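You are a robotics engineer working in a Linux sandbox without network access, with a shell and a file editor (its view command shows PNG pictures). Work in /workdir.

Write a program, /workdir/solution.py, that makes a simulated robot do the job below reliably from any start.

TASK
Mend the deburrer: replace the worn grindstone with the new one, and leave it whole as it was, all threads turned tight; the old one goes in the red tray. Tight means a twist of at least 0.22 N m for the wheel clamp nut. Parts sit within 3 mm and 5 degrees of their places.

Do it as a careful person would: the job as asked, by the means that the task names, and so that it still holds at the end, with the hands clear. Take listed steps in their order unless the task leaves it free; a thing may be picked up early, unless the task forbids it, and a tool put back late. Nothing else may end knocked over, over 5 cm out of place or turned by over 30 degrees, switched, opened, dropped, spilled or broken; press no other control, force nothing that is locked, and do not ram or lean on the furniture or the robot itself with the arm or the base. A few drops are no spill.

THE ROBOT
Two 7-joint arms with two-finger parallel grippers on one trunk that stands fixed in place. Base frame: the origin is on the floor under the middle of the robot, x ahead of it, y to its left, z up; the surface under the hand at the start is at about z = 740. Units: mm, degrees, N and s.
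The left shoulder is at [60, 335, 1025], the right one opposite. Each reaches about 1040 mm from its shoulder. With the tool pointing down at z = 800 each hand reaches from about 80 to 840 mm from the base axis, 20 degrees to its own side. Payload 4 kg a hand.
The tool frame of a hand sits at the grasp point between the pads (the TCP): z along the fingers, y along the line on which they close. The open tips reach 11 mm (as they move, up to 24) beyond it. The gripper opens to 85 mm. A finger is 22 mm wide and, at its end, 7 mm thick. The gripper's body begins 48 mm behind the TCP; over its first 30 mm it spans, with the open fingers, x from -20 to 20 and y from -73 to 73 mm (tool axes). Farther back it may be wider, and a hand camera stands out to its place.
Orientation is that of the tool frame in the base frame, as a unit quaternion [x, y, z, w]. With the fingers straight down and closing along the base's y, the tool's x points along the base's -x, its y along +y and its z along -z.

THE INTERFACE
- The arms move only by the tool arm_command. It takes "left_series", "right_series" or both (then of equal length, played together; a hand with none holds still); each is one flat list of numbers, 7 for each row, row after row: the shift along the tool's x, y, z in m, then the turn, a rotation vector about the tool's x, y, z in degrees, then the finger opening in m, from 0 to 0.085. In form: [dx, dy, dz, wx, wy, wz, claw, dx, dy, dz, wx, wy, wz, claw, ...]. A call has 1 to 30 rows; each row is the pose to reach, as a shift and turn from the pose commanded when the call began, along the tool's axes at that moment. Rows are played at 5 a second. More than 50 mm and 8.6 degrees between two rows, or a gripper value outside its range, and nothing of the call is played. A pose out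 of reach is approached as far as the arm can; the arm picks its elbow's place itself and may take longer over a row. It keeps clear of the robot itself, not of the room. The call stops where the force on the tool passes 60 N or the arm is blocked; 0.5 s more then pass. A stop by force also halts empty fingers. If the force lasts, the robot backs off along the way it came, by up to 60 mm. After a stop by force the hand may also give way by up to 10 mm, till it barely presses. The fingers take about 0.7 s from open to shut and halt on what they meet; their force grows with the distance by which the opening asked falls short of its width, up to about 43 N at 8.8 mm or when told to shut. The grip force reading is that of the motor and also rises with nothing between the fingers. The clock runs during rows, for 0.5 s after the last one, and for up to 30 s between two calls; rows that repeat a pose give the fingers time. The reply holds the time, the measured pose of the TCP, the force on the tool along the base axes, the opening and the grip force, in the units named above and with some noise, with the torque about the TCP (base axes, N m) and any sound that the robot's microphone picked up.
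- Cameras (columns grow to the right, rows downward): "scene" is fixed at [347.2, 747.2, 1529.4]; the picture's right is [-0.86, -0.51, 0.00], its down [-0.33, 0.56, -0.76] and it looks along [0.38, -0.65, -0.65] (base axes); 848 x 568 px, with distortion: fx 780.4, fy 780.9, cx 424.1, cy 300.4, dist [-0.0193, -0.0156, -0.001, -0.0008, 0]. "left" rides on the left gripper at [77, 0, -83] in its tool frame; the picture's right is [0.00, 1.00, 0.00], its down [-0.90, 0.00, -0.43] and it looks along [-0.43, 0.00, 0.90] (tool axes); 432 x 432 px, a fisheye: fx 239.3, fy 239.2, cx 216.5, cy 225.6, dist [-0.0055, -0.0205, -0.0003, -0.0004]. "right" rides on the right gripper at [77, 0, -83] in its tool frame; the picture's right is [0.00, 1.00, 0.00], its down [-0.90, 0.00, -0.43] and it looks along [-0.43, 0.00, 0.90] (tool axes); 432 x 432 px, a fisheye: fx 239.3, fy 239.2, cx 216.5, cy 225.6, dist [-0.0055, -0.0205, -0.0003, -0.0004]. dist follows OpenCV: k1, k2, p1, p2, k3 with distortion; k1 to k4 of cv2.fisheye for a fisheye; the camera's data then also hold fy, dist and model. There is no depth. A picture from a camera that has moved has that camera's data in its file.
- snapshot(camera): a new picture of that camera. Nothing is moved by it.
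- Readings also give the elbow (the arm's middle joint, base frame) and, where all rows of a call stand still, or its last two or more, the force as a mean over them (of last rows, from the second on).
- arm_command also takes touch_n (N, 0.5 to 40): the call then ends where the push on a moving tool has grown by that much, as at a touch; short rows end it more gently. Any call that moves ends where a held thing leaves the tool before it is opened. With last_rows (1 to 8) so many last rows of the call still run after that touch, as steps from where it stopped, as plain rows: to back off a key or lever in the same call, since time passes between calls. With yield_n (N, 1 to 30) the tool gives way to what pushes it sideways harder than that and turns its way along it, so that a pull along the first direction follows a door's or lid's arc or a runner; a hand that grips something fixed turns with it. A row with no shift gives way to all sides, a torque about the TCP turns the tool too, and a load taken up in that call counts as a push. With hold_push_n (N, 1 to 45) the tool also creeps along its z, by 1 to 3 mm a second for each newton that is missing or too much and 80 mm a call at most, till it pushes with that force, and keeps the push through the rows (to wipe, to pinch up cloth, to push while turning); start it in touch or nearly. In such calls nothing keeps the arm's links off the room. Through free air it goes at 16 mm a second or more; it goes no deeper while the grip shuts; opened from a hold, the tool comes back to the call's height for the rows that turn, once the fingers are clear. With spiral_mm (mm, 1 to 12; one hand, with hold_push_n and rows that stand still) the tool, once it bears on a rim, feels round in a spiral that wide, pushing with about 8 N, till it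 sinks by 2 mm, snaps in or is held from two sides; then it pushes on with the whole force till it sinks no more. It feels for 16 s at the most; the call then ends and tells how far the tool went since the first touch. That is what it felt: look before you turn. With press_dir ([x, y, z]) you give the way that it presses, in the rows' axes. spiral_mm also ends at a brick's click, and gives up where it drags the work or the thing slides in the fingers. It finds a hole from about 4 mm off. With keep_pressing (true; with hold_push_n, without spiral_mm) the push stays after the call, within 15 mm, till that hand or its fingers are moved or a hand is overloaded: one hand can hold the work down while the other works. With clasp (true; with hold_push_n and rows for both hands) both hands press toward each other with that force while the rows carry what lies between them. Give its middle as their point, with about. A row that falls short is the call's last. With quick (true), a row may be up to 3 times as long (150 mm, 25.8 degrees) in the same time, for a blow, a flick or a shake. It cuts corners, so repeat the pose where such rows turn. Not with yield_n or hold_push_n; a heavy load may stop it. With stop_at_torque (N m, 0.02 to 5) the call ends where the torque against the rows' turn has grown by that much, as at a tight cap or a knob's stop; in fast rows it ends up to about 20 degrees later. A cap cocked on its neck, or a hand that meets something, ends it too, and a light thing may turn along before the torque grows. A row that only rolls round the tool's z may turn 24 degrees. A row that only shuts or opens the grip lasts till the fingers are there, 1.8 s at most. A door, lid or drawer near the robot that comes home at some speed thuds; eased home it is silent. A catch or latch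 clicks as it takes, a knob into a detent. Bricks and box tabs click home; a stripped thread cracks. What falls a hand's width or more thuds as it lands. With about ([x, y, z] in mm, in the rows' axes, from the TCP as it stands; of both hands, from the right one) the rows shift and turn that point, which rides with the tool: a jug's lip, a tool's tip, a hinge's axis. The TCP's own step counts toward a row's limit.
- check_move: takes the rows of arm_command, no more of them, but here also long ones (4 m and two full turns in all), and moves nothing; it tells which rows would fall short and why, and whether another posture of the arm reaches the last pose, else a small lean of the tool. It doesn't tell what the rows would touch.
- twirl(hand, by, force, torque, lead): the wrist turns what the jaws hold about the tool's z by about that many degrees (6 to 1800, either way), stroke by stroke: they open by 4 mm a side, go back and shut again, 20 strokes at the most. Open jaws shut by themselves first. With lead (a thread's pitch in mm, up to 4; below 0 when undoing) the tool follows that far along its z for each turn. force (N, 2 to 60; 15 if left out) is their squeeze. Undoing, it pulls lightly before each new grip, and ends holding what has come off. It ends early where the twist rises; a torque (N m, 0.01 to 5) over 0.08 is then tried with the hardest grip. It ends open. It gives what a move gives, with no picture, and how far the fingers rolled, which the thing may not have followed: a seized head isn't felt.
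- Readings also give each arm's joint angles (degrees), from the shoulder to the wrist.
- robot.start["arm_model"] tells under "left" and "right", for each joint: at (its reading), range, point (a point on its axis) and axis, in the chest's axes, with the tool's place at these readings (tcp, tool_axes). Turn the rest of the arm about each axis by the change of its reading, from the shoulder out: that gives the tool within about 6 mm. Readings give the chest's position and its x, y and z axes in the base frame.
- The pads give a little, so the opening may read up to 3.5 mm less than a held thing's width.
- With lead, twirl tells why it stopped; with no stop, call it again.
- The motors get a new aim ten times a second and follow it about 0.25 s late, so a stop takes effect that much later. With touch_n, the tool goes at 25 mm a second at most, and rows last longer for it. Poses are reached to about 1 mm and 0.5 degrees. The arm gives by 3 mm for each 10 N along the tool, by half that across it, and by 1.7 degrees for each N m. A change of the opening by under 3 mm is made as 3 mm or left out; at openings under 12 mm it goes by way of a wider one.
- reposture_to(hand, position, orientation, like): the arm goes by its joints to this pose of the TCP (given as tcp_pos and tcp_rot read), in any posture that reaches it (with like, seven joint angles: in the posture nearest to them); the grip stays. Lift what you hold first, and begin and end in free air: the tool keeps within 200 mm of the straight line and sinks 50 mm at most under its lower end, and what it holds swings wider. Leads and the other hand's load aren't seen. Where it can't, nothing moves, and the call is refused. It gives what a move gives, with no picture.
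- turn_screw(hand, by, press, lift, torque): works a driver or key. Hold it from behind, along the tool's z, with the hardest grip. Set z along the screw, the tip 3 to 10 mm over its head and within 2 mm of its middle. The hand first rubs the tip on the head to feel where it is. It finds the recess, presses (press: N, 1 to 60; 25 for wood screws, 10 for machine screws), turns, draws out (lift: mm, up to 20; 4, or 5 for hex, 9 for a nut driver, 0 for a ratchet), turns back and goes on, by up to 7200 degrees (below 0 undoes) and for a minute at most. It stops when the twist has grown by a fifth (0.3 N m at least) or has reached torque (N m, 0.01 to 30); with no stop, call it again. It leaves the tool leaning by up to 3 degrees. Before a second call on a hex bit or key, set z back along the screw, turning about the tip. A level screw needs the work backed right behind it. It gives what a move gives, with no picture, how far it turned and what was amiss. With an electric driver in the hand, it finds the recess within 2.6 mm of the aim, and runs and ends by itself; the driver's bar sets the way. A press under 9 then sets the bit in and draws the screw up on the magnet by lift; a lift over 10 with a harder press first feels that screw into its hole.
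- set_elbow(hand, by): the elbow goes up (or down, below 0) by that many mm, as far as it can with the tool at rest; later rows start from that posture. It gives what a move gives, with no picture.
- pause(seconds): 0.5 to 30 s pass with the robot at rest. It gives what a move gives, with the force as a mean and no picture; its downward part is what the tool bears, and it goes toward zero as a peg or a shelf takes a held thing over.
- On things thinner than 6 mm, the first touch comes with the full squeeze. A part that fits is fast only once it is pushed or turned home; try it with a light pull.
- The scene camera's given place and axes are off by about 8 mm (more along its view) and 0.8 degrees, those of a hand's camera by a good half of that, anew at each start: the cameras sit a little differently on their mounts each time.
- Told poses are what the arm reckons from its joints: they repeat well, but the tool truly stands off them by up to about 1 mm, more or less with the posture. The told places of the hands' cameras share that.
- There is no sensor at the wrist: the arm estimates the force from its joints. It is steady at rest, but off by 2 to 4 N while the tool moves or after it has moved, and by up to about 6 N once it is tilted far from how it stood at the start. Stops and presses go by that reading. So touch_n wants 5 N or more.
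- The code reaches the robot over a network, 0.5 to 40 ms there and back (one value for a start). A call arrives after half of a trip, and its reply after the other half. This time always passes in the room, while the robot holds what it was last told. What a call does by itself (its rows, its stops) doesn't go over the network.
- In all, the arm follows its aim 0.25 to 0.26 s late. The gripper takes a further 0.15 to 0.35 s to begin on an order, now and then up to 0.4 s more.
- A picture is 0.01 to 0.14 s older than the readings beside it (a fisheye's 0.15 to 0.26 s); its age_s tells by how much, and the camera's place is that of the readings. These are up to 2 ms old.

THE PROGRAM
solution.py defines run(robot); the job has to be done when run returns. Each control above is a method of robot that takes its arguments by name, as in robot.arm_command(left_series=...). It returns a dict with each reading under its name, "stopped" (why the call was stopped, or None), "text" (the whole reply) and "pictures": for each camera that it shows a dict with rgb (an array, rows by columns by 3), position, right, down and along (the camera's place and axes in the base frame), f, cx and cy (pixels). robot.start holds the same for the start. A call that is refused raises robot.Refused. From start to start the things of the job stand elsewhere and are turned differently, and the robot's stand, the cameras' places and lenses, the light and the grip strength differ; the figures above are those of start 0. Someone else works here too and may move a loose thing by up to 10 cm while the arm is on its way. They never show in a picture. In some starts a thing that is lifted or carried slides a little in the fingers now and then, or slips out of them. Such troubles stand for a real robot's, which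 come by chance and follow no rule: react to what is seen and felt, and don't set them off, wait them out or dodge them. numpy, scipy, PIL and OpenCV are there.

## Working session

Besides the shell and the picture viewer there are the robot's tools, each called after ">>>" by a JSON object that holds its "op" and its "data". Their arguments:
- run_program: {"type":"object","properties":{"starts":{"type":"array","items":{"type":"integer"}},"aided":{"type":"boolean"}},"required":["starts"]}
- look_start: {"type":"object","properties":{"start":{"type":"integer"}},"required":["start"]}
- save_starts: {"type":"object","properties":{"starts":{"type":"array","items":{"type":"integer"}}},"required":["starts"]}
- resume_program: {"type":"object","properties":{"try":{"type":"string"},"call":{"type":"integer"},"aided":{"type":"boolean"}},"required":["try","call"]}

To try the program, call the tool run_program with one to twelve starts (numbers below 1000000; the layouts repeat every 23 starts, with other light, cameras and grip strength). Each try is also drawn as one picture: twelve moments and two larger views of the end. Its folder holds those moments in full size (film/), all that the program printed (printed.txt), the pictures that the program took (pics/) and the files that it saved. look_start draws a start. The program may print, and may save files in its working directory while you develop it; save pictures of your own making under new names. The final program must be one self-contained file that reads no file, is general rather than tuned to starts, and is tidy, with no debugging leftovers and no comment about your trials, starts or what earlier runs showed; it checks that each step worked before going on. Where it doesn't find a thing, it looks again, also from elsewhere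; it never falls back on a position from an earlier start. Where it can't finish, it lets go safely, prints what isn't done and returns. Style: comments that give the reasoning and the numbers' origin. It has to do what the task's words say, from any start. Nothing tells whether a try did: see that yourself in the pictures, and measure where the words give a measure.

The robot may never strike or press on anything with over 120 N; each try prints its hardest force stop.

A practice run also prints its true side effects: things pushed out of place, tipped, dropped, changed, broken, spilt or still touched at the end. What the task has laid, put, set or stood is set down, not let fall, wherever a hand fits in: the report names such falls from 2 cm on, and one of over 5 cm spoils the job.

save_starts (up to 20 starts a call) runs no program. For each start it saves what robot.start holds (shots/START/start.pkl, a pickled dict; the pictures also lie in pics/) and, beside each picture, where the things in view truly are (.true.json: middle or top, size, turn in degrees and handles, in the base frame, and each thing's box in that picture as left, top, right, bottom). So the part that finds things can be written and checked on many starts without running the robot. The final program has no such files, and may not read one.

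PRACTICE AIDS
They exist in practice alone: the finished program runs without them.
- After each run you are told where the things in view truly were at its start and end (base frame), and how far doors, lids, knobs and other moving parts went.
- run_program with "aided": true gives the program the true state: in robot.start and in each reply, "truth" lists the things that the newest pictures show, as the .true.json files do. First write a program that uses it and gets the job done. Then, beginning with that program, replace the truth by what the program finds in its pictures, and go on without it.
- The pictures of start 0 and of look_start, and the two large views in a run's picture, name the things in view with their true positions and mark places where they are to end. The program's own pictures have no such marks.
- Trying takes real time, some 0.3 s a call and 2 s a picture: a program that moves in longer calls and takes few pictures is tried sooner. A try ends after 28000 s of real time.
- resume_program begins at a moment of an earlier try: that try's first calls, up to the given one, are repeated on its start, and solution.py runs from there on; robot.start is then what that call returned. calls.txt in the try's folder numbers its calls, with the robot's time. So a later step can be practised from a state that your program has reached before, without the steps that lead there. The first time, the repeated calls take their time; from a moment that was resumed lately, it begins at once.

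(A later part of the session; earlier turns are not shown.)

```bash
cd /workdir && cat p1b_tumbled.py && cat p2_hand.py
```

```text
# ---------------------------------------------------------------- seeing a part that has tumbled
# A part that has slipped may lie any way round. Only its round body is matched then,
# so a middle and an axis place it, and thousands of those can be tried at once.

class Outline:
    """Points and tangents on a part's round body, from its middle, with the eye on the +x side."""

    def __init__(self, part):
        drums = [drum for drum in part.drums if drum[0] == 0]
        self.size, self.middle = drums[0][1], part.height / 2
        # The hood's window breaks its outline, and lying on that the hood is up to 18 mm lower.
        self.whole = not part.turns
        self.give = 2 if self.whole else 18
        self.rims = np.array([(radius, z - self.middle) for _, radius, *ends in drums for z in ends])
        gap = self.size / 3
        rings = [*self.rims, *product(part.marks, (-self.middle, self.middle))]
        rows = [(*(radius * heading(angle)), z, *heading(angle + 90), 0) for radius, z in rings
                for angle in np.linspace(0, 360, max(8, int(2 * np.pi * radius / gap)), endpoint=False)]
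        rows += [(0, side * radius, z - self.middle, 0, 0, 1) for _, radius, bottom, top in drums
                 for side in (-1, 1) for z in np.arange(bottom + gap / 2, top, 0.7 * gap)]
        self.points, self.tangents = np.hsplit(np.array(rows, np.float32), 2)
        # For each degree between the axis and the line of sight: the points in sight, on each of four sides.
        body = Part(part.name, [part.edges], drums)
        body.pose = pose_at((0, 0), -self.middle)
        self.weights = np.zeros((181, 4, len(rows)), np.float32)
        for weights, (z, x) in zip(self.weights, heading(np.arange(181))):
            sides = np.argmax(heading([0, 90, 180, 270]) @ np.array([[-z, 0, x], [0, 1, 0]]) @ self.points.T, 0)
            weights[sides, np.arange(len(rows))] = ~body.hides(self.points, 250 * np.array([x, 1e-3, z]))
        self.weights /= self.weights.sum(2, keepdims=True) + 2.5

    def depth(self, axes):
        """How far the body reaches below its middle."""
        rise = axes[:, 2:].clip(-1, 1)
        return (self.rims[:, 0] * np.sqrt(1 - rise ** 2) - self.rims[:, 1] * rise).max(1)


class EdgeMap:
    """The way that a picture's edges run, drawn on a level plane. Angles are doubled, so their sense drops out."""

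    def __init__(self, view, centre, span):
        self.view, self.eye, self.z = view, view.eye.astype(np.float32), centre[2]
        self.step = max(self.eye[2] - self.z, 60) / view.lens["f"]      # about a pixel
        grid, self.colours, self.shown = view.flatten(centre, self.z, int(span / self.step), self.step)
        self.corner = grid[0, 0]
        x, y = np.gradient(self.colours, axis=(0, 1))
        weight = self.shown / ((x * x + y * y).sum(2) + 0.035 ** 2)
        self.ways = np.dstack([(y * y - x * x).sum(2) * weight, -2 * (x * y).sum(2) * weight, self.shown])

    def drop_lines(self, length):
        """Takes out the edges that run on straight for this long, such as the plate's and the tray's."""
        cells = int(length / self.step / 2)
        for angle in range(0, 180, 6):
            stroke = np.zeros((2 * cells + 1,) * 2, np.float32)
            ends = np.round(cells * (1 + np.outer([-1, 1], heading(angle)[::-1]))).astype(int)
            cv2.line(stroke, *ends.tolist(), 1.0)
            along = self.ways[..., :2] @ heading(2 * angle)
            straight = cv2.filter2D((along > 0.3).astype(np.float32), -1, stroke / stroke.sum()) > 0.85
            covered = cv2.filter2D(straight.astype(np.float32), -1, stroke) > 0.5
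            self.ways[covered & (along > 0), :2] = 0

    def blurred(self, layers, by):
        return cv2.GaussianBlur(layers.astype(np.float32), (0, 0), by / self.step)

    def sample(self, layers, rays):
        scale = (self.z - self.eye[2]) / np.minimum(rays[2], -1)
        column, row = ((self.eye[i] - self.corner[i] + rays[i] * scale) / self.step for i in (1, 0))
        return cv2.remap(layers, column.astype(np.float32), row.astype(np.float32), cv2.INTER_LINEAR)

    def promise(self, part, size, spots):
        """How far the picture has both edges and the part's colour round each spot."""
        paint = self.view.passes(part.paint[1], self.colours) & self.shown
        busy = np.linalg.norm(self.ways[..., :2], axis=2)
        both = self.blurred(paint, size / 2).clip(0, 0.4) * self.blurred(busy, size / 2).clip(0, 0.3)
        return self.sample(both, (spots - self.eye).T.reshape(3, -1, 1000)).ravel()

    def match(self, outline, blur, middles, axes):
        """For each middle and axis: how well the outline lies on edges, and how much of it is in the picture."""
        to_eye = self.eye - middles
        up = (unit(to_eye) * axes).sum(1).clip(-1, 1)
        toward = unit(unit(to_eye) - up[:, None] * axes)
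        basis = np.stack([toward.T, np.cross(axes, toward).T, axes.T], 2)
        rays, runs = basis @ outline.points.T - to_eye.T[..., None], basis @ outline.tangents.T
        x, y = runs[:2] - runs[2] * rays[:2] / np.minimum(rays[2], -1)
        cosine, sine, shown = self.sample(self.blurred(self.ways, blur), rays).transpose(2, 0, 1)
        agreement = (cosine * (x * x - y * y) + sine * 2 * x * y) / (x * x + y * y + 0.05)
        weights = outline.weights[np.degrees(np.arccos(up)).round().astype(int)]
        sides, shown = np.einsum("nsp,knp->ksn", weights, np.stack([agreement, shown]))
        # The worst side counts for half, or any straight edge would pass for a part on its side.
        worst = sides.min(0) if outline.whole else sides.mean(0)
        return np.stack([(sides.mean(0) + worst) / 2, shown.sum(0) / weights.sum((1, 2))])


def locate(views, part, around, span, floor, allowed):
    """The best match within span of a point, and its pose: random guesses, the best of them varied ever more finely.

    The two functions tell the height of the floor under points, and at which points the part's middle may be."""
    outline, random = Outline(part), np.random.default_rng(0)
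    size = outline.size
    maps = [EdgeMap(view, around, 1.2 * span + 3 * size) for view in views]
    if span > 100:
        for edges in maps:
            edges.drop_lines(4 * size)
    spots = around[:3] + random.uniform(-span, span, (1000 * max(30, int(span)), 3))
    spots[:, 2] = floor(spots) + 0.7 * size
    promise = sum(edges.promise(part, size, spots) for edges in maps) * allowed(spots)
    middles = spots[np.argsort(-promise * random.uniform(0.7, 1, len(spots)))[:30000]]
    axes = unit(random.normal(size=middles.shape))
    # Half of the guesses lie on the floor; the others may lean on something, up to 35 mm higher.
    middles[:, 2] = floor(middles) + outline.depth(axes) + random.uniform(-40, 35, len(axes)).clip(0)
    middles[:, 2] -= random.uniform(-outline.give, outline.give, len(axes)).clip(0)
    for blur, keep in zip(np.geomspace(0.16, 0.022, 8) * size + 0.2, np.geomspace(1500, 100, 8).astype(int)):
        middles, axes = middles.astype(np.float32), axes.astype(np.float32)
        total, seen = sum(edges.match(outline, blur, middles, axes) for edges in maps)
        sunk = (floor(middles) + outline.depth(axes) - middles[:, 2] - outline.give).clip(0)
        scores = (total / np.maximum(seen, 2.5) - 0.02 * sunk) * allowed(middles)
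        order = np.argsort(-scores)
        score, middle, axis = scores[order[0]], middles[order[0]], axes[order[0]]
        # One guess is kept of those that are alike, so that the runners-up live on.
        kinds = np.round(np.c_[middles, axes * size / 2][order] / (3 * blur))
        best = order[np.sort(np.unique(kinds, axis=0, return_index=True)[1])[:keep]].repeat(10)
        change = random.normal(0, blur, (2, len(best), 3)) * (np.arange(len(best)) % 10 > 0)[:, None]
        middles, axes = middles[best] + 0.7 * change[0], unit(axes[best] + 1.2 * change[1] / size)
    # A stone is the same on both faces. The hood on its side looks much the same end for end, but its knob is black.
    if len(part.drums) == 1 and axis[2] < 0:
        axis = -axis
    if not outline.whole and abs(axis[2]) < 0.4:
        body, knob = outline.rims[:, 1].reshape(2, 2).mean(1)
        ends = middle + np.outer([knob, 2 * body - knob], axis)
        light = sum(view.colours(ends).max(1) * view.shows(ends).all() for view in views)
        if light[1] < light[0] - 0.5:
            middle, axis = middle + 2 * body * axis, -axis
    return score, np.r_[middle - outline.middle * axis, tilt_to(axis), 0]


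# ---------------------------------------------------------------- moving

WRIST = 309.5   # from the TCP to the wrist's middle, by the arm model
REACH = 726.0   # from the shoulder to the wrist: the two links make 735, and nearly straight they follow poorly
OPEN = 85.0
# Two postures with the upper arm nearly upright: how far the hand is ahead of the shoulder, and the joint angles.
ELBOW_BACK = 240, [160, 10, 145, 101, 0, 90, 155]
ELBOW_AHEAD = 410, [0, 15, -15, 74, 4, 91, 155]


class Slipped(Exception):
    """The part is no longer between the fingers."""


class Stuck(Exception):
    """The job can't go on."""


def hull(opening):
    """Points on the fingers, the gripper's body, the camera and the wrist, in the hand's frame."""
    tip, out = -finger_reach(opening), opening / 2
    fingers = [(x, side * (out + y), z) for x in (-11, 0, 11) for side in (-1, 1)
               for y, z in ((0, tip), (7, tip), (12, tip + 20), (15, tip + 36), (28, tip + 50))]
    body = list(product((-20, 20), np.linspace(-73, 73, 13), (48, 63, 78)))
    camera = [(x, y, z) for x, z in ((-45, 90), (-62, 76), (-76, 62), (-100, 76)) for y in (-20, 0, 20)]
    wrist = [(*(48 * way), z) for way in heading(np.arange(0, 360, 45)) for z in range(115, 330, 35)]
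    return np.array(fingers + body + camera + wrist, float)


class Hand:
    def __init__(self, robot, side):
        self.robot, self.side = robot, side
        self.sign = 1 if side == "left" else -1
        self.shoulder = np.array(robot.start["chest position"]) + [60, 335 * self.sign, 0]
        self.asked = OPEN               # the opening that goes with each move
        self.load = self.hold = None    # the part in the fingers, and its frame in the hand's
        self.take_in(robot.start)
        picture = robot.start["pictures"][side]
        camera = np.eye(4)
        camera[:3] = np.array([picture[key] for key in ("right", "down", "along", "position")]).T
        self.mount, self.tint = inv(matrix(self.pose)) @ camera, bench_tint(picture["rgb"])

    def bearing(self, point):
        return np.degrees(np.arctan2(point[1] - self.shoulder[1], point[0] - self.shoulder[0]))

    def middle_yaw(self, point):
        """The yaw at which the last joint, good for 175 degrees either way, stands at zero."""
        return self.bearing(point) + 180 * self.sign

    def easy_yaw(self, point):
        """A yaw with the camera on the robot's side, where nothing stands in its way."""
        return self.bearing(point) + 25 * self.sign

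    def stretch(self, pose):
        return distance(apply(matrix(pose), np.array([0, 0, WRIST])), self.shoulder)

    def reaches(self, pose, spare=0):
        # The wrist bends by 117 degrees at most, so the hand leans little away from the shoulder.
        # The elbow swings to the side that the hand leans to, and right of the right arm is a wall.
        lean = matrix(pose)[:2, 2]
        return (290 < self.stretch(pose) < REACH - spare
                and abs(pose[5] - self.middle_yaw(pose)) < 168 - max(tilt_of(pose) - 18, 0) / 2
                and lean @ heading(self.bearing(pose)) < 0.35 and (self.side == "left" or lean[1] > -0.32))

    def take_in(self, reply):
        """Updates the hand's pose, and its load's, from a reply; raises Slipped if the load has gone."""
        self.reply = reply
        tool = np.eye(4)
        tool[:3, :3] = Rotation.from_quat(reply[self.side + "_tcp_rot"]).as_matrix()
        tool[:3, 3] = reply[self.side + "_tcp_pos"]
        roll = reply[self.side + "_joint angles"][6]
        self.pose = pose_of(tool @ FLIP, self.middle_yaw(tool[:3, 3]) - self.sign * roll)
        self.opening = reply[self.side + "_width"]
        if self.load:
            self.load.pose = pose_of(matrix(self.pose) @ self.hold, self.load.pose[5])
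            if self.opening < self.load.width - 8 or "left the tool" in (reply["stopped"] or ""):
                self.load = None
                raise Slipped

    def play(self, rows, **options):
        self.take_in(self.robot.arm_command(**{self.side + "_series": [float(v) for v in rows]}, **options))
        return self.reply["stopped"]

    def follow(self, corners, step=30.0, rest=1, **options):
        """Goes through the poses in straight lines, step mm a row; returns why it was stopped, or None.

        Each move begins at the measured pose, so it also takes out what the last one missed by."""
        path = [self.pose]
        for corner in corners:
            way = corner - path[-1]
            count = max(1, np.ceil(np.linalg.norm(way[:3]) / step), np.ceil(np.linalg.norm(way[3:]) / 7.5))
            path += list(np.linspace(path[-1], corner, int(count) + 1)[1:])
        path += [path[-1]] * rest
        for first in range(0, len(path) - 1, 30):
            origin, rows = inv(matrix(path[first]) @ FLIP), []
            for pose in path[first + 1:first + 31]:
                change = origin @ matrix(pose) @ FLIP
                turn = Rotation.from_matrix(change[:3, :3]).as_rotvec(degrees=True)
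                rows += [*change[:3, 3] / 1000, *turn, self.asked / 1000]
            if self.play(rows, **options):
                break
        return self.reply["stopped"]

    def move(self, pose, **options):
        return self.follow([pose], **options)

    def rise(self, by, **options):
        return self.move(raised(self.pose, by), **options)

    def settle(self, pose):
        """A move misses by about 0.5 mm, after a strained grip by more; another takes that out."""
        for _ in range(3):
            self.move(pose, step=10, rest=2)
            if apart(pose, self.pose) < 0.6 and np.abs(pose - self.pose)[3:].max() < 0.5:
                return

    def untwist(self):
        """With the second joint below zero the shoulder is turned half round, and the first soon meets its stop.

        The elbow goes back over the shoulder, then round on its inner side, which keeps it away from the wall."""
        turn = Rotation.from_matrix((matrix([0, 0, 0, 0, 0, 10 * self.sign]) @ FLIP)[:3, :3]).as_quat().tolist()
        for _ in range(3):
            if self.reply[self.side + "_joint angles"][1] > 0:
                return
            for ahead, like in (ELBOW_BACK, ELBOW_AHEAD):
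                place = (self.shoulder + [ahead, -90 * self.sign, 105]).tolist()
                self.take_in(self.robot.reposture_to(hand=self.side, position=place, orientation=turn, like=like))
        raise Stuck(f"the {self.side} arm doesn't get into its working posture")

    def roll(self, by):
        """Turns the hand about its own axis; such rows may be 24 degrees long."""
        angles = [*np.linspace(0, by, int(abs(by) / 20) + 2)[1:], by, by]
        return self.play([v for angle in angles for v in (0, 0, 0, 0, 0, -angle, self.asked / 1000)])

    def set_fingers(self, opening):
        self.asked = min(opening, OPEN)
        self.follow([], rest=4)

    def let_go(self, opening):
        self.load = None
        self.set_fingers(opening)

    def look(self):
        # A fisheye picture is up to 0.26 s old, and the arm swings a little after a move.
        self.take_in(self.robot.pause(seconds=0.5))
        picture = self.robot.snapshot(camera=self.side)["pictures"][self.side]
        return View(picture, self.pose, self.opening, self.mount, self.tint)
```

```bash
cd /workdir && head -c 29000 p3_job.py
```

```text
# ---------------------------------------------------------------- the room on the bench

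BENCH = 740.0
PLATE = BENCH + 70          # the machine's top plate
STONE_SEAT = PLATE + 14     # the flange under the stone
NUT_SEAT = STONE_SEAT + 20
STUD_TOP = PLATE + 50
PIN_TOP = PLATE + 27
TRAY_FLOOR = BENCH + 4
CARRY = BENCH + 38          # a part's foot at this height clears the tray and the other small parts
ASKEW = 13.0                # a part that is tilted by more isn't taken for one that stands

# Bodies as boxes in their own frames: (middle x, middle y, half length, half width, top).
# One that is as long as it is wide is round.
BOXES = {
    "machine": [(2.5, 0, 78, 85, 0), (0, 0, 14, 104, -63), (-63, 0, 11, 30, 18),    # plate, feet, tool rest
                (0, 0, 17, 17, 14), (0, 0, 5, 5, 50), *((0, y, 3, 3, 27) for y in PINS)],
    "hood": [(0, 0, 39, 39, 65), (0, 0, 12, 12, 87), (0, 0, 10, 64, 15)],
    "nut": [(0, 0, 18, 18, 20)],
    "worn stone": [(0, 0, 28, 28, 20)],
    "new stone": [(0, 0, 28, 28, 20)],
    "tray": [(0, 0, 60, 75, 4), (-56, 0, 4, 75, 30), (56, 0, 4, 75, 30), (0, -71, 60, 4, 30), (0, 71, 60, 4, 30)],
}


def surface(part):
    """Points all over a part's ends, closer together than any margin is wide."""
    return np.vstack([circle(r, z, ANY, int(r * 0.7) + 1, y)[:, :3]
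                      for y, radius, *ends in part.drums for z in ends for r in np.arange(radius, 0, -10)])


def shortfall(points, bodies, beside, above):
    """How far the points have to rise to pass the bench and the bodies with these margins."""
    need = BENCH + above - points[:, 2].min()
    for body in bodies:
        pose, boxes = body.pose, BOXES[body.name]
        if tilt_of(pose) > ASKEW:
            size = distance(apply(matrix(pose), surface(body)), body.middle).max()
            pose, boxes = np.r_[body.middle, 0, 0, 0], [(0, 0, size, size, size)]
        local = apply(inv(matrix(pose)), points)
        for x, y, half_x, half_y, top in boxes:
            corner = half_x * (half_x == half_y)
            outside = np.maximum(np.abs(local[:, :2] - [x, y]) - [half_x, half_y] + corner, 0)
            over = np.hypot(*outside.T) < beside + corner
            if over.any():
                need = max(need, top + above - local[over, 2].min())
    return need


def covers(body, points, margin=0):
    """Which points are over or under the body's first box."""
    x, y, half_x, half_y, _ = BOXES[body.name][0]
    local = apply(inv(matrix(body.pose)), points[..., :3])
    return (np.abs(local[..., 0] - x) < half_x + margin) & (np.abs(local[..., 1] - y) < half_y + margin)


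class BenchMap:
    """Where the bench is bare: the smooth surface round the machine, up to the nearest sharp edge."""
    STEP, CELLS = 4.0, 130

    def __init__(self, views, machine, known):
        bare = False
        for view in views:
            self.grid, colours, shown = view.flatten(machine.pose, BENCH, self.CELLS, self.STEP)
            smooth = cv2.GaussianBlur(colours, (0, 0), 0.8)
            # Shadows on the bench change by under 4 % from cell to cell, outlines and print by far more.
            calm = shown & (np.abs(cv2.Laplacian(smooth, cv2.CV_32F)).max(2) < 0.025)
            calm &= np.hypot(*np.gradient(smooth.mean(2))) < 0.05
            calm = cv2.erode(calm.astype(np.uint8), np.ones((3, 3), np.uint8))
            _, regions = cv2.connectedComponents(calm, connectivity=4)
            around = regions[(np.abs(apart(self.grid, machine.pose) - 180) < 50) & (calm > 0)]
            if len(around):
                bare = bare | (regions == np.bincount(around).argmax())
        # The things of the job are reckoned with by their own shapes, wherever they are by then.
        for body in known:
            bare = bare | covers(body, self.grid, 40)
        # Specks on the bench are no obstacles, and narrow smooth strips off it are no bench.
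        bare = cv2.morphologyEx(bare.astype(np.uint8), cv2.MORPH_CLOSE, np.ones((5, 5), np.uint8))
        bare = cv2.morphologyEx(bare, cv2.MORPH_OPEN, np.ones((13, 13), np.uint8))
        self.distance = self.STEP * (cv2.distanceTransform(bare, cv2.DIST_L2, 3)
                                     - cv2.distanceTransform(1 - bare, cv2.DIST_L2, 3))

    def room(self, points):
        """How far the points are from anything unknown; below 0 inside it."""
        cells = np.round((points[:, :2] - self.grid[0, 0, :2]) / self.STEP).astype(int).clip(0, 2 * self.CELLS)
        return self.distance[cells[:, 0], cells[:, 1]]

    def leeway(self, points):
        """The room that points over the bench have: the leaflet leans back by a third of its height."""
        return (self.room(points) + (points[:, 2] - BENCH) / 3).min()


# ---------------------------------------------------------------- the job

PIVOT = 14.0                # the pads touch a part this far beyond the TCP
HOVER = 45.0                # from so high over its grip, the camera sees a part whole beside the fingers
THREAD = 9.0                # the nut rises so far before it is off its thread: 6 turns of 1.5 mm
STROKE = 270                # the wrist turns the nut by so much with one grip
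CLIMB = 1.5 * STROKE / 360
SPINS = np.arange(0, 360, 15)
# The least score of locate that counts as seeing a part from close by; stray edges reach about 0.2.
LEAST_MATCH = {"hood": 0.22, "nut": 0.24, "worn stone": 0.33, "new stone": 0.33}


def grip_frame(part, spin, lean):
    """The hand's frame in the part's: spun about its axis, and leaning back toward the camera's side."""
    # From the side, the 22 mm wide fingers must pass the hood's top or the nut's flange.
    # From below they take the flange.
    pads = 4 if abs(lean) > 125 else part.grip - PIVOT + 3 * (abs(lean) > 40)
    return matrix(pose_at((0, 0), pads, spin)) @ matrix([0, 0, 0, 0, -lean, 0]) @ matrix(pose_at((0, 0), PIVOT))


def leaning(xy, z, yaw, lean):
    return pose_of(matrix(pose_at(xy, z, yaw)) @ matrix([0, 0, 0, 0, -lean, 0]), yaw)


class Job:
    def __init__(self, robot):
        self.hands = [Hand(robot, "right"), Hand(robot, "left")]
        self.hand = self.hands[1]   # the one at work; the other waits aside
        self.machine, self.tray = make_machine(), make_tray()
        self.hood, self.nut = make_hood(), make_nut()
        self.worn = make_stone("worn stone", OLIVE_ON_GREY, grey)
        self.new = make_stone("new stone", WHITE_ON_PINK, pink)
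        self.bench = None
        self.failed = []            # the hands and yaws with which the present part couldn't be taken

    def bodies(self, but=None):
        every = (self.machine, self.tray, self.hood, self.nut, self.worn, self.new)
        return [body for body in every if body.pose is not None and body is not but]

    def on_spindle(self, z):
        return pose_at(self.machine.pose, z, self.machine.pose[5])

    def mounted(self, pose):
        return apart(pose, self.machine.pose) < 4

    def seats(self, part):
        """The heights at which the part can sit on the spindle."""
        if part is self.nut:
            return np.arange(NUT_SEAT, NUT_SEAT + THREAD + 1, 1.5)
        return [PLATE if part is self.hood else STONE_SEAT]

    def floor_under(self, points):
        return np.where(covers(self.tray, points), TRAY_FLOOR, np.where(covers(self.machine, points), PLATE, BENCH))

    def stands(self, part):
        """Whether it is upright on the spindle, the bench, the plate or the tray's floor."""
        levels = self.seats(part) if self.mounted(part.pose) else [self.floor_under(part.pose)]
        return tilt_of(part.pose) < ASKEW and np.abs(np.array(levels) - part.pose[2]).min() < 4

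    # ------------------------------------------------------------ getting about

    def travel(self, goal, margin=14):
        """Takes the hand to the pose over whatever stands between.

        A part is carried no higher than it has to go, so that it can't fall far.
        Empty fingers stay above the hood's 87 mm, wherever that may stand."""
        hand, part = self.hand, self.hand.load
        points, lowest = hull(max(hand.asked, hand.opening)), CARRY
        if part:
            points = np.vstack([points, apply(hand.hold, surface(part))])
        else:
            lowest, margin = BENCH + 125, 25
        length = apart(hand.pose, goal)
        count = int(max(length / 12, np.linalg.norm((goal - hand.pose)[3:]) / 7, 1)) + 1
        path, along = np.linspace(hand.pose, goal, count), np.linspace(0, length, count)
        for _ in range(4):
            floors = []
            for pose in path:
                placed = apply(matrix(pose), points)
                need = max(lowest - placed[:, 2].min(), shortfall(placed, self.bodies(part), margin + 4, margin))
                floors.append(pose[2] + (need if part else max(need, 0)))
            path[:, 2] = (np.array(floors) - np.abs(along - along[:, None])).max(1)    # ramps of 45 degrees
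            # Where the raised way is out of reach, it is bent toward the shoulder.
            beyond = np.array([hand.stretch(pose) - REACH for pose in path]).clip(0)
            if beyond.max() < 4:
                break
            path[:, :2] -= 1.2 * beyond[:, None] * heading(hand.bearing(path.T))
        bends = np.r_[True, np.linalg.norm(np.diff(path[:, :3], 2, axis=0), axis=1) > 1, True]
        stopped = hand.follow([*path[bends], goal], step=22 if part else 35)
        if stopped or distance(goal, hand.pose) > 25:
            raise Stuck(f"the {hand.side} hand doesn't get to {goal[:3].round()}: {stopped or 'the arm falls short'}")

    def waiting_pose(self, hand):
        """A wall lamp hangs beside the right upper arm, so that arm waits stretched out, with its elbow low."""
        if hand.side == "left":
            spot, z = hand.shoulder[:2] + [410, 85], BENCH + 320
        else:
            spot, z = np.array([hand.shoulder[0] + 630, self.machine.pose[1] - 300]), BENCH + 240
        return pose_at(spot, z, hand.easy_yaw(spot))

    def gets_to(self, hand, pose, spare=0):
        """Whether the hand reaches the pose, clear of the one that waits: their cameras stand out by 100 mm each."""
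        other = self.hands[1 - self.hands.index(hand)]
        return hand.reaches(pose, spare) and apart(pose, self.waiting_pose(other)) > 200

    def withdraw(self):
        """Puts the working hand aside, so that the other has the bench to itself."""
        self.hand.asked = OPEN
        self.travel(self.waiting_pose(self.hand))

    def use(self, hand):
        if hand is not self.hand:
            self.withdraw()
            self.hand = hand

    def view_from(self, xy, z, yaw=None, lean=0.0, tip=0):
        """Looks from about there. An arm that is too short tips its hand out, by tip at most, then stays nearer."""
        hand = self.hand
        pose = leaning(xy, z, hand.easy_yaw(xy) if yaw is None else yaw, lean)
        bearing = hand.bearing(xy)
        for _ in range(90):
            points = apply(matrix(pose), hull(OPEN))
            by_leaflet = self.bench and pose[2] < BENCH + 290 and self.bench.leeway(points) < 10
            if by_leaflet or shortfall(points, self.bodies(), 12, 10) > 0:
                pose[2] += 10
            elif self.gets_to(hand, pose):
                break
            elif apart(pose, hand.shoulder) < 400:
                pose[:2] += 5 * heading(bearing)
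            elif tilt_of(pose) < tip:
                pose[3:5] += 2 * heading(bearing - 90)
            else:
                pose[:2] -= 5 * heading(bearing)
        hand.asked = OPEN
        self.travel(pose)
        return hand.look()

    # ------------------------------------------------------------ getting to know the bench

    def overviews(self):
        """Pictures of the whole bench, the middle first, from above the leaflet's 265 mm."""
        hand = self.hand
        for inward, turn in ((28, 25), (48, 25), (15, 25), (15, 205), (48, 205)):
            spot = hand.shoulder[:2] + 600 * heading(-hand.sign * inward)
            yield self.view_from(spot, BENCH + 290, hand.bearing(spot) + hand.sign * turn)

    def find_machine(self):
        """The hood's round top gives the machine's place, even to a camera that sits some millimetres off."""
        top = make_hood(eyes=())
        for view in self.overviews():
            if recognise(view, top, pose_at(view.hand[:2, 3], PLATE), 330, height_slack=8):
                top.pose[2] = PLATE
                if recognise(self.view_from(top.pose, BENCH + 280), top, top.pose, 40, height_slack=8):
                    self.machine.pose = pose_at(top.pose, PLATE)
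                    return view
        raise Stuck("the deburrer is nowhere to be seen")

    def calibrate(self):
        """Finds how the hand's camera truly sits, from the machine seen with the hand turned and leaning.

        Turning tells an offset of the camera from one of the machine; heights and leans tell its angles."""
        hand, machine = self.hand, self.machine
        bearing, views = hand.bearing(machine.pose), []
        for aside, z, turn, lean in ((-45, 165, 25, 0), (0, 130, 110, 0), (0, 130, 195, 0),
                                     (45, 150, 50, 0), (0, 125, 25, 20), (0, 112, 25, 0)):
            spot = machine.pose[:2] + aside * heading(bearing + 90)
            views.append(self.view_from(spot, PLATE + z, bearing + hand.sign * turn, lean))
        share = match_machine(views, machine, self.hood)
        print(f". calibrated {hand.side} {share:.2f} {self.machine.pose.round(2)} {pose_of(inv(hand.mount) @ views[0].mount).round(2)}")
        if share < 0.55:
            raise Stuck(f"the deburrer doesn't look as it should to the {hand.side} camera")
        hand.mount = views[0].mount
        return views

    def survey(self):
        views = []
        for hand in self.hands:
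            hand.untwist()
        for hand in self.hands:
            self.use(hand)
            overview = self.find_machine() if self.machine.pose is None else next(self.overviews())
            views += [overview] + self.calibrate()
            overview.mount = hand.mount
        self.worn.pose, self.nut.pose = self.on_spindle(STONE_SEAT), self.on_spindle(NUT_SEAT)
        if not any(self.spot_tray(view) for view in views):
            self.find_tray()
        if not self.spot_new_stone(views):
            self.search(self.new)
        self.bench = BenchMap(views, self.machine, (self.machine, self.tray, self.new))
        print(". survey", self.tray.pose.round(1), self.new.pose.round(1))

    # ------------------------------------------------------------ finding things

    def spot_new_stone(self, views):
        """Two pictures have to agree on it, since in bright light any white patch passes for pink."""
        for view in views:
            if recognise(view, self.new, pose_at(view.hand[:2, 3] + [60, 0], BENCH), 380):
                if any(recognise(other, self.new, self.new.pose, 10) for other in views if other is not view):
                    return True
        return False

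    def spot_tray(self, view):
        guesses = [(pose_at(xy, BENCH, yaw), 40) for xy, yaw in red_patches(view, BENCH + 29)]
        if self.tray.pose is not None:
            guesses.insert(0, (self.tray.pose, 120))
        return any(recognise_tray(view, self.tray, guess, span, self.bodies(self.tray)) for guess, span in guesses)

    def find_tray(self):
        for hand in self.hands:
            self.use(hand)
            if any(self.spot_tray(view) for view in self.overviews()):
                return
        raise Stuck("the red tray is nowhere to be seen")

    def views_round(self, point, z):
        """Three pictures of a place, the camera on another side of it each time."""
        hand = self.hand
        return [self.view_from(point, z, hand.bearing(point) + hand.sign * turn, tip=30) for turn in (25, 115, 205)]

    def searches(self, part):
        """Sets of pictures, each with the square that it covers: round the part's last place, then all the bench."""
        if part.pose is not None:
            last = pose_at(part.middle, BENCH + 30)
            yield self.views_round(last, PLATE + 160), last, 330
        for hand in sorted(self.hands, key=lambda hand: hand is not self.hand):
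            self.use(hand)
            yield list(self.overviews()), pose_at(self.machine.pose, BENCH + 30), 450

    def search(self, part):
        """Finds a part that has gone astray, however it lies. Each likely place gets a look from close by."""
        if part.pose is not None and apart(part.pose, self.machine.pose) < 60:
            view = self.view_from(self.machine.pose, PLATE + 140)
            if self.height_on_spindle(view, part) or self.beside_pins(view, part):
                return
        # The other parts are ruled out, and a loose one's top too: a stone's label and bore look like a nut on it.
        ruled_out = [(body.middle + [0, 0, up], 0.9 * body.drums[0][1]) for body in self.bodies(part) if body.width
                     for up in ([0] if self.mounted(body.pose) else [0, 20])]

        def allowed(points):
            free = np.all([distance(points, middle) > radius for middle, radius in ruled_out], 0)
            # The leaflet has pictures of the parts on it, so only the bare bench counts.
            return free & (self.bench.room(points) > 5 if self.bench else True)

        for views, around, span in self.searches(part):
            for _ in range(4):
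                score, part.pose = locate(views, part, around, span, self.floor_under, allowed)
                middle = part.middle
                print(f". far {part.name} {score:.2f} {middle.round()} {tilt_of(part.pose):.0f}")
                if score < 0.6 * LEAST_MATCH[part.name]:
                    break
                if np.mean([painted(view, part) for view in views]) > 0.3 and self.look_closely(part, allowed):
                    return
                ruled_out.append((middle, 1.1 * part.drums[0][1]))
        raise Stuck(f"the {part.name} is nowhere to be seen")

    def look_closely(self, part, allowed):
        """Whether the part is indeed about where its pose has it; makes the pose exact."""
        middle = part.middle
        if apart(self.hand.shoulder, middle) > 700:     # beyond that the hand has to tip
            self.use(min(self.hands, key=lambda hand: apart(hand.shoulder, middle) + 20 * (hand is not self.hand)))
        views = self.views_round(middle, middle[2] + part.height / 2 + 70)
        score, part.pose = locate(views, part, middle, 28, self.floor_under, allowed)
        print(f". near {part.name} {score:.2f} {part.middle.round()} {tilt_of(part.pose):.0f}")
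        if score < LEAST_MATCH[part.name] or not any(painted(view, part) for view in views):
            return False
        if tilt_of(part.pose) < ASKEW:
            if apart(part.pose, self.machine.pose) < 8 and self.height_on_spindle(views[0], part):
                return True
            floor = self.floor_under(part.pose)
            if abs(part.pose[2] - floor) < 5:
                part.pose = pose_at(part.middle, floor)
                any(recognise(view, part, part.pose, 10, self.bodies(part)) for view in views)
        return True

    def keep_track(self, view):
        """Follows the loose things on the bench, which someone may have moved by up to 100 mm."""
        for part in self.bodies(self.hand.load):
            was = part.pose
            if was[2] > BENCH + 10 or tilt_of(was) > ASKEW:
                continue
            find, points = (recognise_tray, part.edges) if part is self.tray else (recognise, part.paint[0])
            if view.shows(apply(matrix(was), points[:, :3])).all():
                any(find(view, part, was, span, self.bodies(part)) for span in (20, 120))
                if apart(was, part.pose) < 5:   # within the error of a picture from afar
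                    part.pose = was
                print(f". tracked {part.name} {(part.pose - was).round(1)}") if part.pose is not was else None

    def sight_machine(self, view):
        """The arm's reckoning is off by up to 1 mm with its posture, so each close picture places the machine anew."""
        kept = self.machine.pose
        share = fit([view], [self.machine], [1.5, 1.5, 0, 0, 0, 0.3], self.bodies(self.machine), (3, 2, 1.5))
        print(f". machine {share:.2f} {(self.machine.pose - kept).round(2)}")
        if share < 0.5 or apart(kept, self.machine.pose) > 3:
            self.machine.pose = kept

    def height_on_spindle(self, view, part):
        """The height at which the part sits on the spindle (the hood: on its pins), or None if it doesn't."""
        self.sight_machine(view)
        kept, matches = part.pose, []
        for z in self.seats(part):
            part.pose = self.on_spindle(z)
            matches.append((fit([view], [part], [0.2, 0.2, 2, 0, 0, 0], self.bodies(part), (2.5, 1.5)), part.pose[2]))
        share, z = max(matches)
        part.pose = self.on_spindle(z)
        # The bare stud over a stone's label has faint edges much like the nut's, so they have to be clear too.
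        clarity = seek(view, part, part.pose, 1.5, 0.75)[1].max()
        print(f". on spindle {part.name} {share:.2f} {clarity:.2f} {z:.1f} {part is not self.hood or shows_eyes(view, part)}")
        if share > 0.5 and share * clarity > 0.2 and painted(view, part):
            if part is not self.hood or shows_eyes(view, part):
                return z
        part.pose = kept
        return None

    def beside_pins(self, view, part):
        """Whether the part is the hood and stands round the spindle, but with its eyes off the pins."""
        return part is self.hood and recognise(view, part, self.on_spindle(PLATE), 9, self.bodies(part))

    def see_again(self, view, part, span):
        """Whether the part is still within 5 mm of where it was, or None if it isn't seen; updates its pose."""
        was = part.pose
        if self.mounted(was):
            return True if self.height_on_spindle(view, part) or self.beside_pins(view, part) else None
        if recognise(view, part, was, span, self.bodies(part)):
            print(f". again {part.name} {(part.pose - was).round(1)}")
            return apart(was, part.pose) < 5 and abs(was[5] - part.pose[5]) < 8
        return None

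    # ------------------------------------------------------------ taking hold
    # Choices are made by costs, in which 1 is about a millimetre of room.

    def note_failure(self):
        self.failed.append((self.hand, self.hand.pose[5]))

    def times_failed(self, hand, goal):
        return sum(hand is other and abs(goal[5] - yaw) < 25 for other, yaw in self.failed)

    def hand_poses(self, hand, part, pose, spins, lean, points, spare=0):
        """For each spin with which the hand, whose points these are, can work on the part there: a cost and a pose."""
        options = {}
        for spin in spins:
            frame = matrix(pose) @ grip_frame(part, spin, lean)
            goal = pose_of(frame, hand.middle_yaw(pose))
            # A part has to rise 62 mm from the plate to be off the stud.
            if not (self.gets_to(hand, goal, spare) and hand.reaches(raised(goal, 62), spare)):
                continue
            placed = apply(frame, points)
            gaps = [gap for gap in (3, 7, 12, 20) if shortfall(placed, self.bodies(part), gap, 1.5) <= 0]
            if gaps:
                room = 1.5 * max(gaps) + min(self.bench.leeway(placed), 25)
                options[spin] = abs(goal[5] - hand.easy_yaw(pose)) / 10 - room, goal
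        return options

    def plan(self, part, target):
        """The hand, and the pose for it, to take the part: if it can be, so that it can be put at the target.

        None if the part lies askew, or stands where the fingers can't come down beside it."""
        if not self.stands(part):
            return None
        options, spins = [], SPINS - (0 if part is self.hood else part.pose[5])
        # A lean lets an arm reach farther, but the nut is turned by an upright hand.
        for hand, lean in product(self.hands, [0] if part is self.nut and self.mounted(part.pose) else [0, 10, 18]):
            puts = self.hand_poses(hand, part, target, spins, lean, hull(part.width + 16), 15)
            takes = self.hand_poses(hand, part, part.pose, spins, lean, hull(part.width + 22))
            for spin, (cost, goal) in takes.items():
                if part is self.hood:
                    # Held with the eyes beside the fingers, both are in sight and a lean doesn't matter.
                    cost += 60 * abs(np.sin(np.radians(spin))) + 100 * (spin not in puts)
                # The machine's plate can hide a part that lies close beside it.
                sight = np.linspace((matrix(goal) @ hand.mount)[:3, 3], part.middle, 16)[:13]
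                cost += 60 * (shortfall(sight, self.bodies(part), 5, 5) > 0)
                cost += 100 * (not puts) + 3 * lean + 5 * (hand is not self.hand) + apart(hand.shoulder, target) / 20
                options.append((cost + 40 * self.times_failed(hand, goal), hand, goal))
        if not options and self.mounted(part.pose):
            raise Stuck(f"no hand can take the {part.name} off the deburrer")
        return min(options, key=lambda option: option[0])[1:] if options else None

    def reach_for(self, part, target):
        """Brings the open fingers round the part. It may be moved meanwhile, so each stage begins with a look.

        The target, where the part is to go, is a function, since that may change too."""
        for _ in range(12):
            plan = self.plan(part, target())
            if not plan:
                self.stand_up(part)
                self.search(part)
                continue
            hand, goal = plan
            self.use(hand)
            grip = inv(matrix(part.pose)) @ matrix(goal)
            hand.asked = OPEN
            self.travel(raised(goal, HOVER))
            view = hand.look()
            seen = self.see_again(view, part, 120)
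            self.keep_track(view)
            if seen is None:
                self.note_failure()     # the next try is from another side
                self.search(part)
            if not seen:
                continue
            hand.asked = part.width + 22
            goal = pose_of(matrix(part.pose) @ grip, goal[5])
            hand.move(raised(goal, HOVER - 10), rest=3)
            blocked = hand.move(goal, step=5, touch_n=15) or distance(goal, hand.pose) > 3
            view = hand.look()
            seen = None if blocked else self.see_again(view, part, 20)
            if seen is None and self.failed and not blocked:
                seen = True     # the hand may shade the part too much, so the fingers' opening has to tell
            if seen and (part is not self.hood or self.mounted(part.pose) or find_window(view, part)):
                goal = pose_of(matrix(part.pose) @ grip, goal[5])
                if apart(goal, hand.pose) > 0.8:
                    hand.move(goal)
                return
            if seen is None:
                self.note_failure()
            hand.rise(HOVER)
        raise Stuck(f"the hand doesn't get round the {part.name}")

    def ways_to_stand(self, part, pose, opening):
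        """Costs, each with a hand, its pose to take a part that lies so, and one to put that nearly upright."""
        spot, options = raised(self.free_spot(part), 3), []
        most = 180 if part is self.nut else 90      # a nut on its head is stood up in two goes
        way_in = np.vstack([hull(opening - 4), hull(opening) + [0, 0, 28], hull(OPEN) + [0, 0, 55]])
        spins = SPINS + np.degrees(np.arctan2(pose[4], pose[3])) - pose[5]
        for hand, lean in product(self.hands, range(-most, most + 1, 10)):
            # The camera keeps off the bench up to 30 degrees; on its back the hand lies down to 60.
            put_lean = np.clip(lean, -60, 30)
            puts = self.hand_poses(hand, part, spot, SPINS, put_lean, hull(part.width + 22), 15)
            takes = self.hand_poses(hand, part, pose, spins, lean, way_in)
            # What is left of the tilt, the part has to tip back through by itself: the hood does from 30 degrees.
            rest = abs(lean - put_lean)
            for (cost, goal), (put_cost, put) in product(takes.values(), puts.values()):
                cost += put_cost / 2 + rest + 2 * max(rest - 20, 0) + 0.3 * (tilt_of(goal) + tilt_of(put))
                # The fingers should close level, and the left arm has no wall beside it.
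                cost += 0.6 * abs(np.degrees(np.arcsin(matrix(goal)[2, 1]))) + 10 * (hand.side == "right")
                cost += 40 * self.times_failed(hand, goal) + abs(put[5] - goal[5]) / 20
                if tilt_of(goal) < 62:
                    options.append((cost, hand, goal, put))
        return options

    def stand_up(self, part):
        """One try at standing a part on its foot on a free spot, however far the hand has to lean to get at it."""
        outward = (part
```

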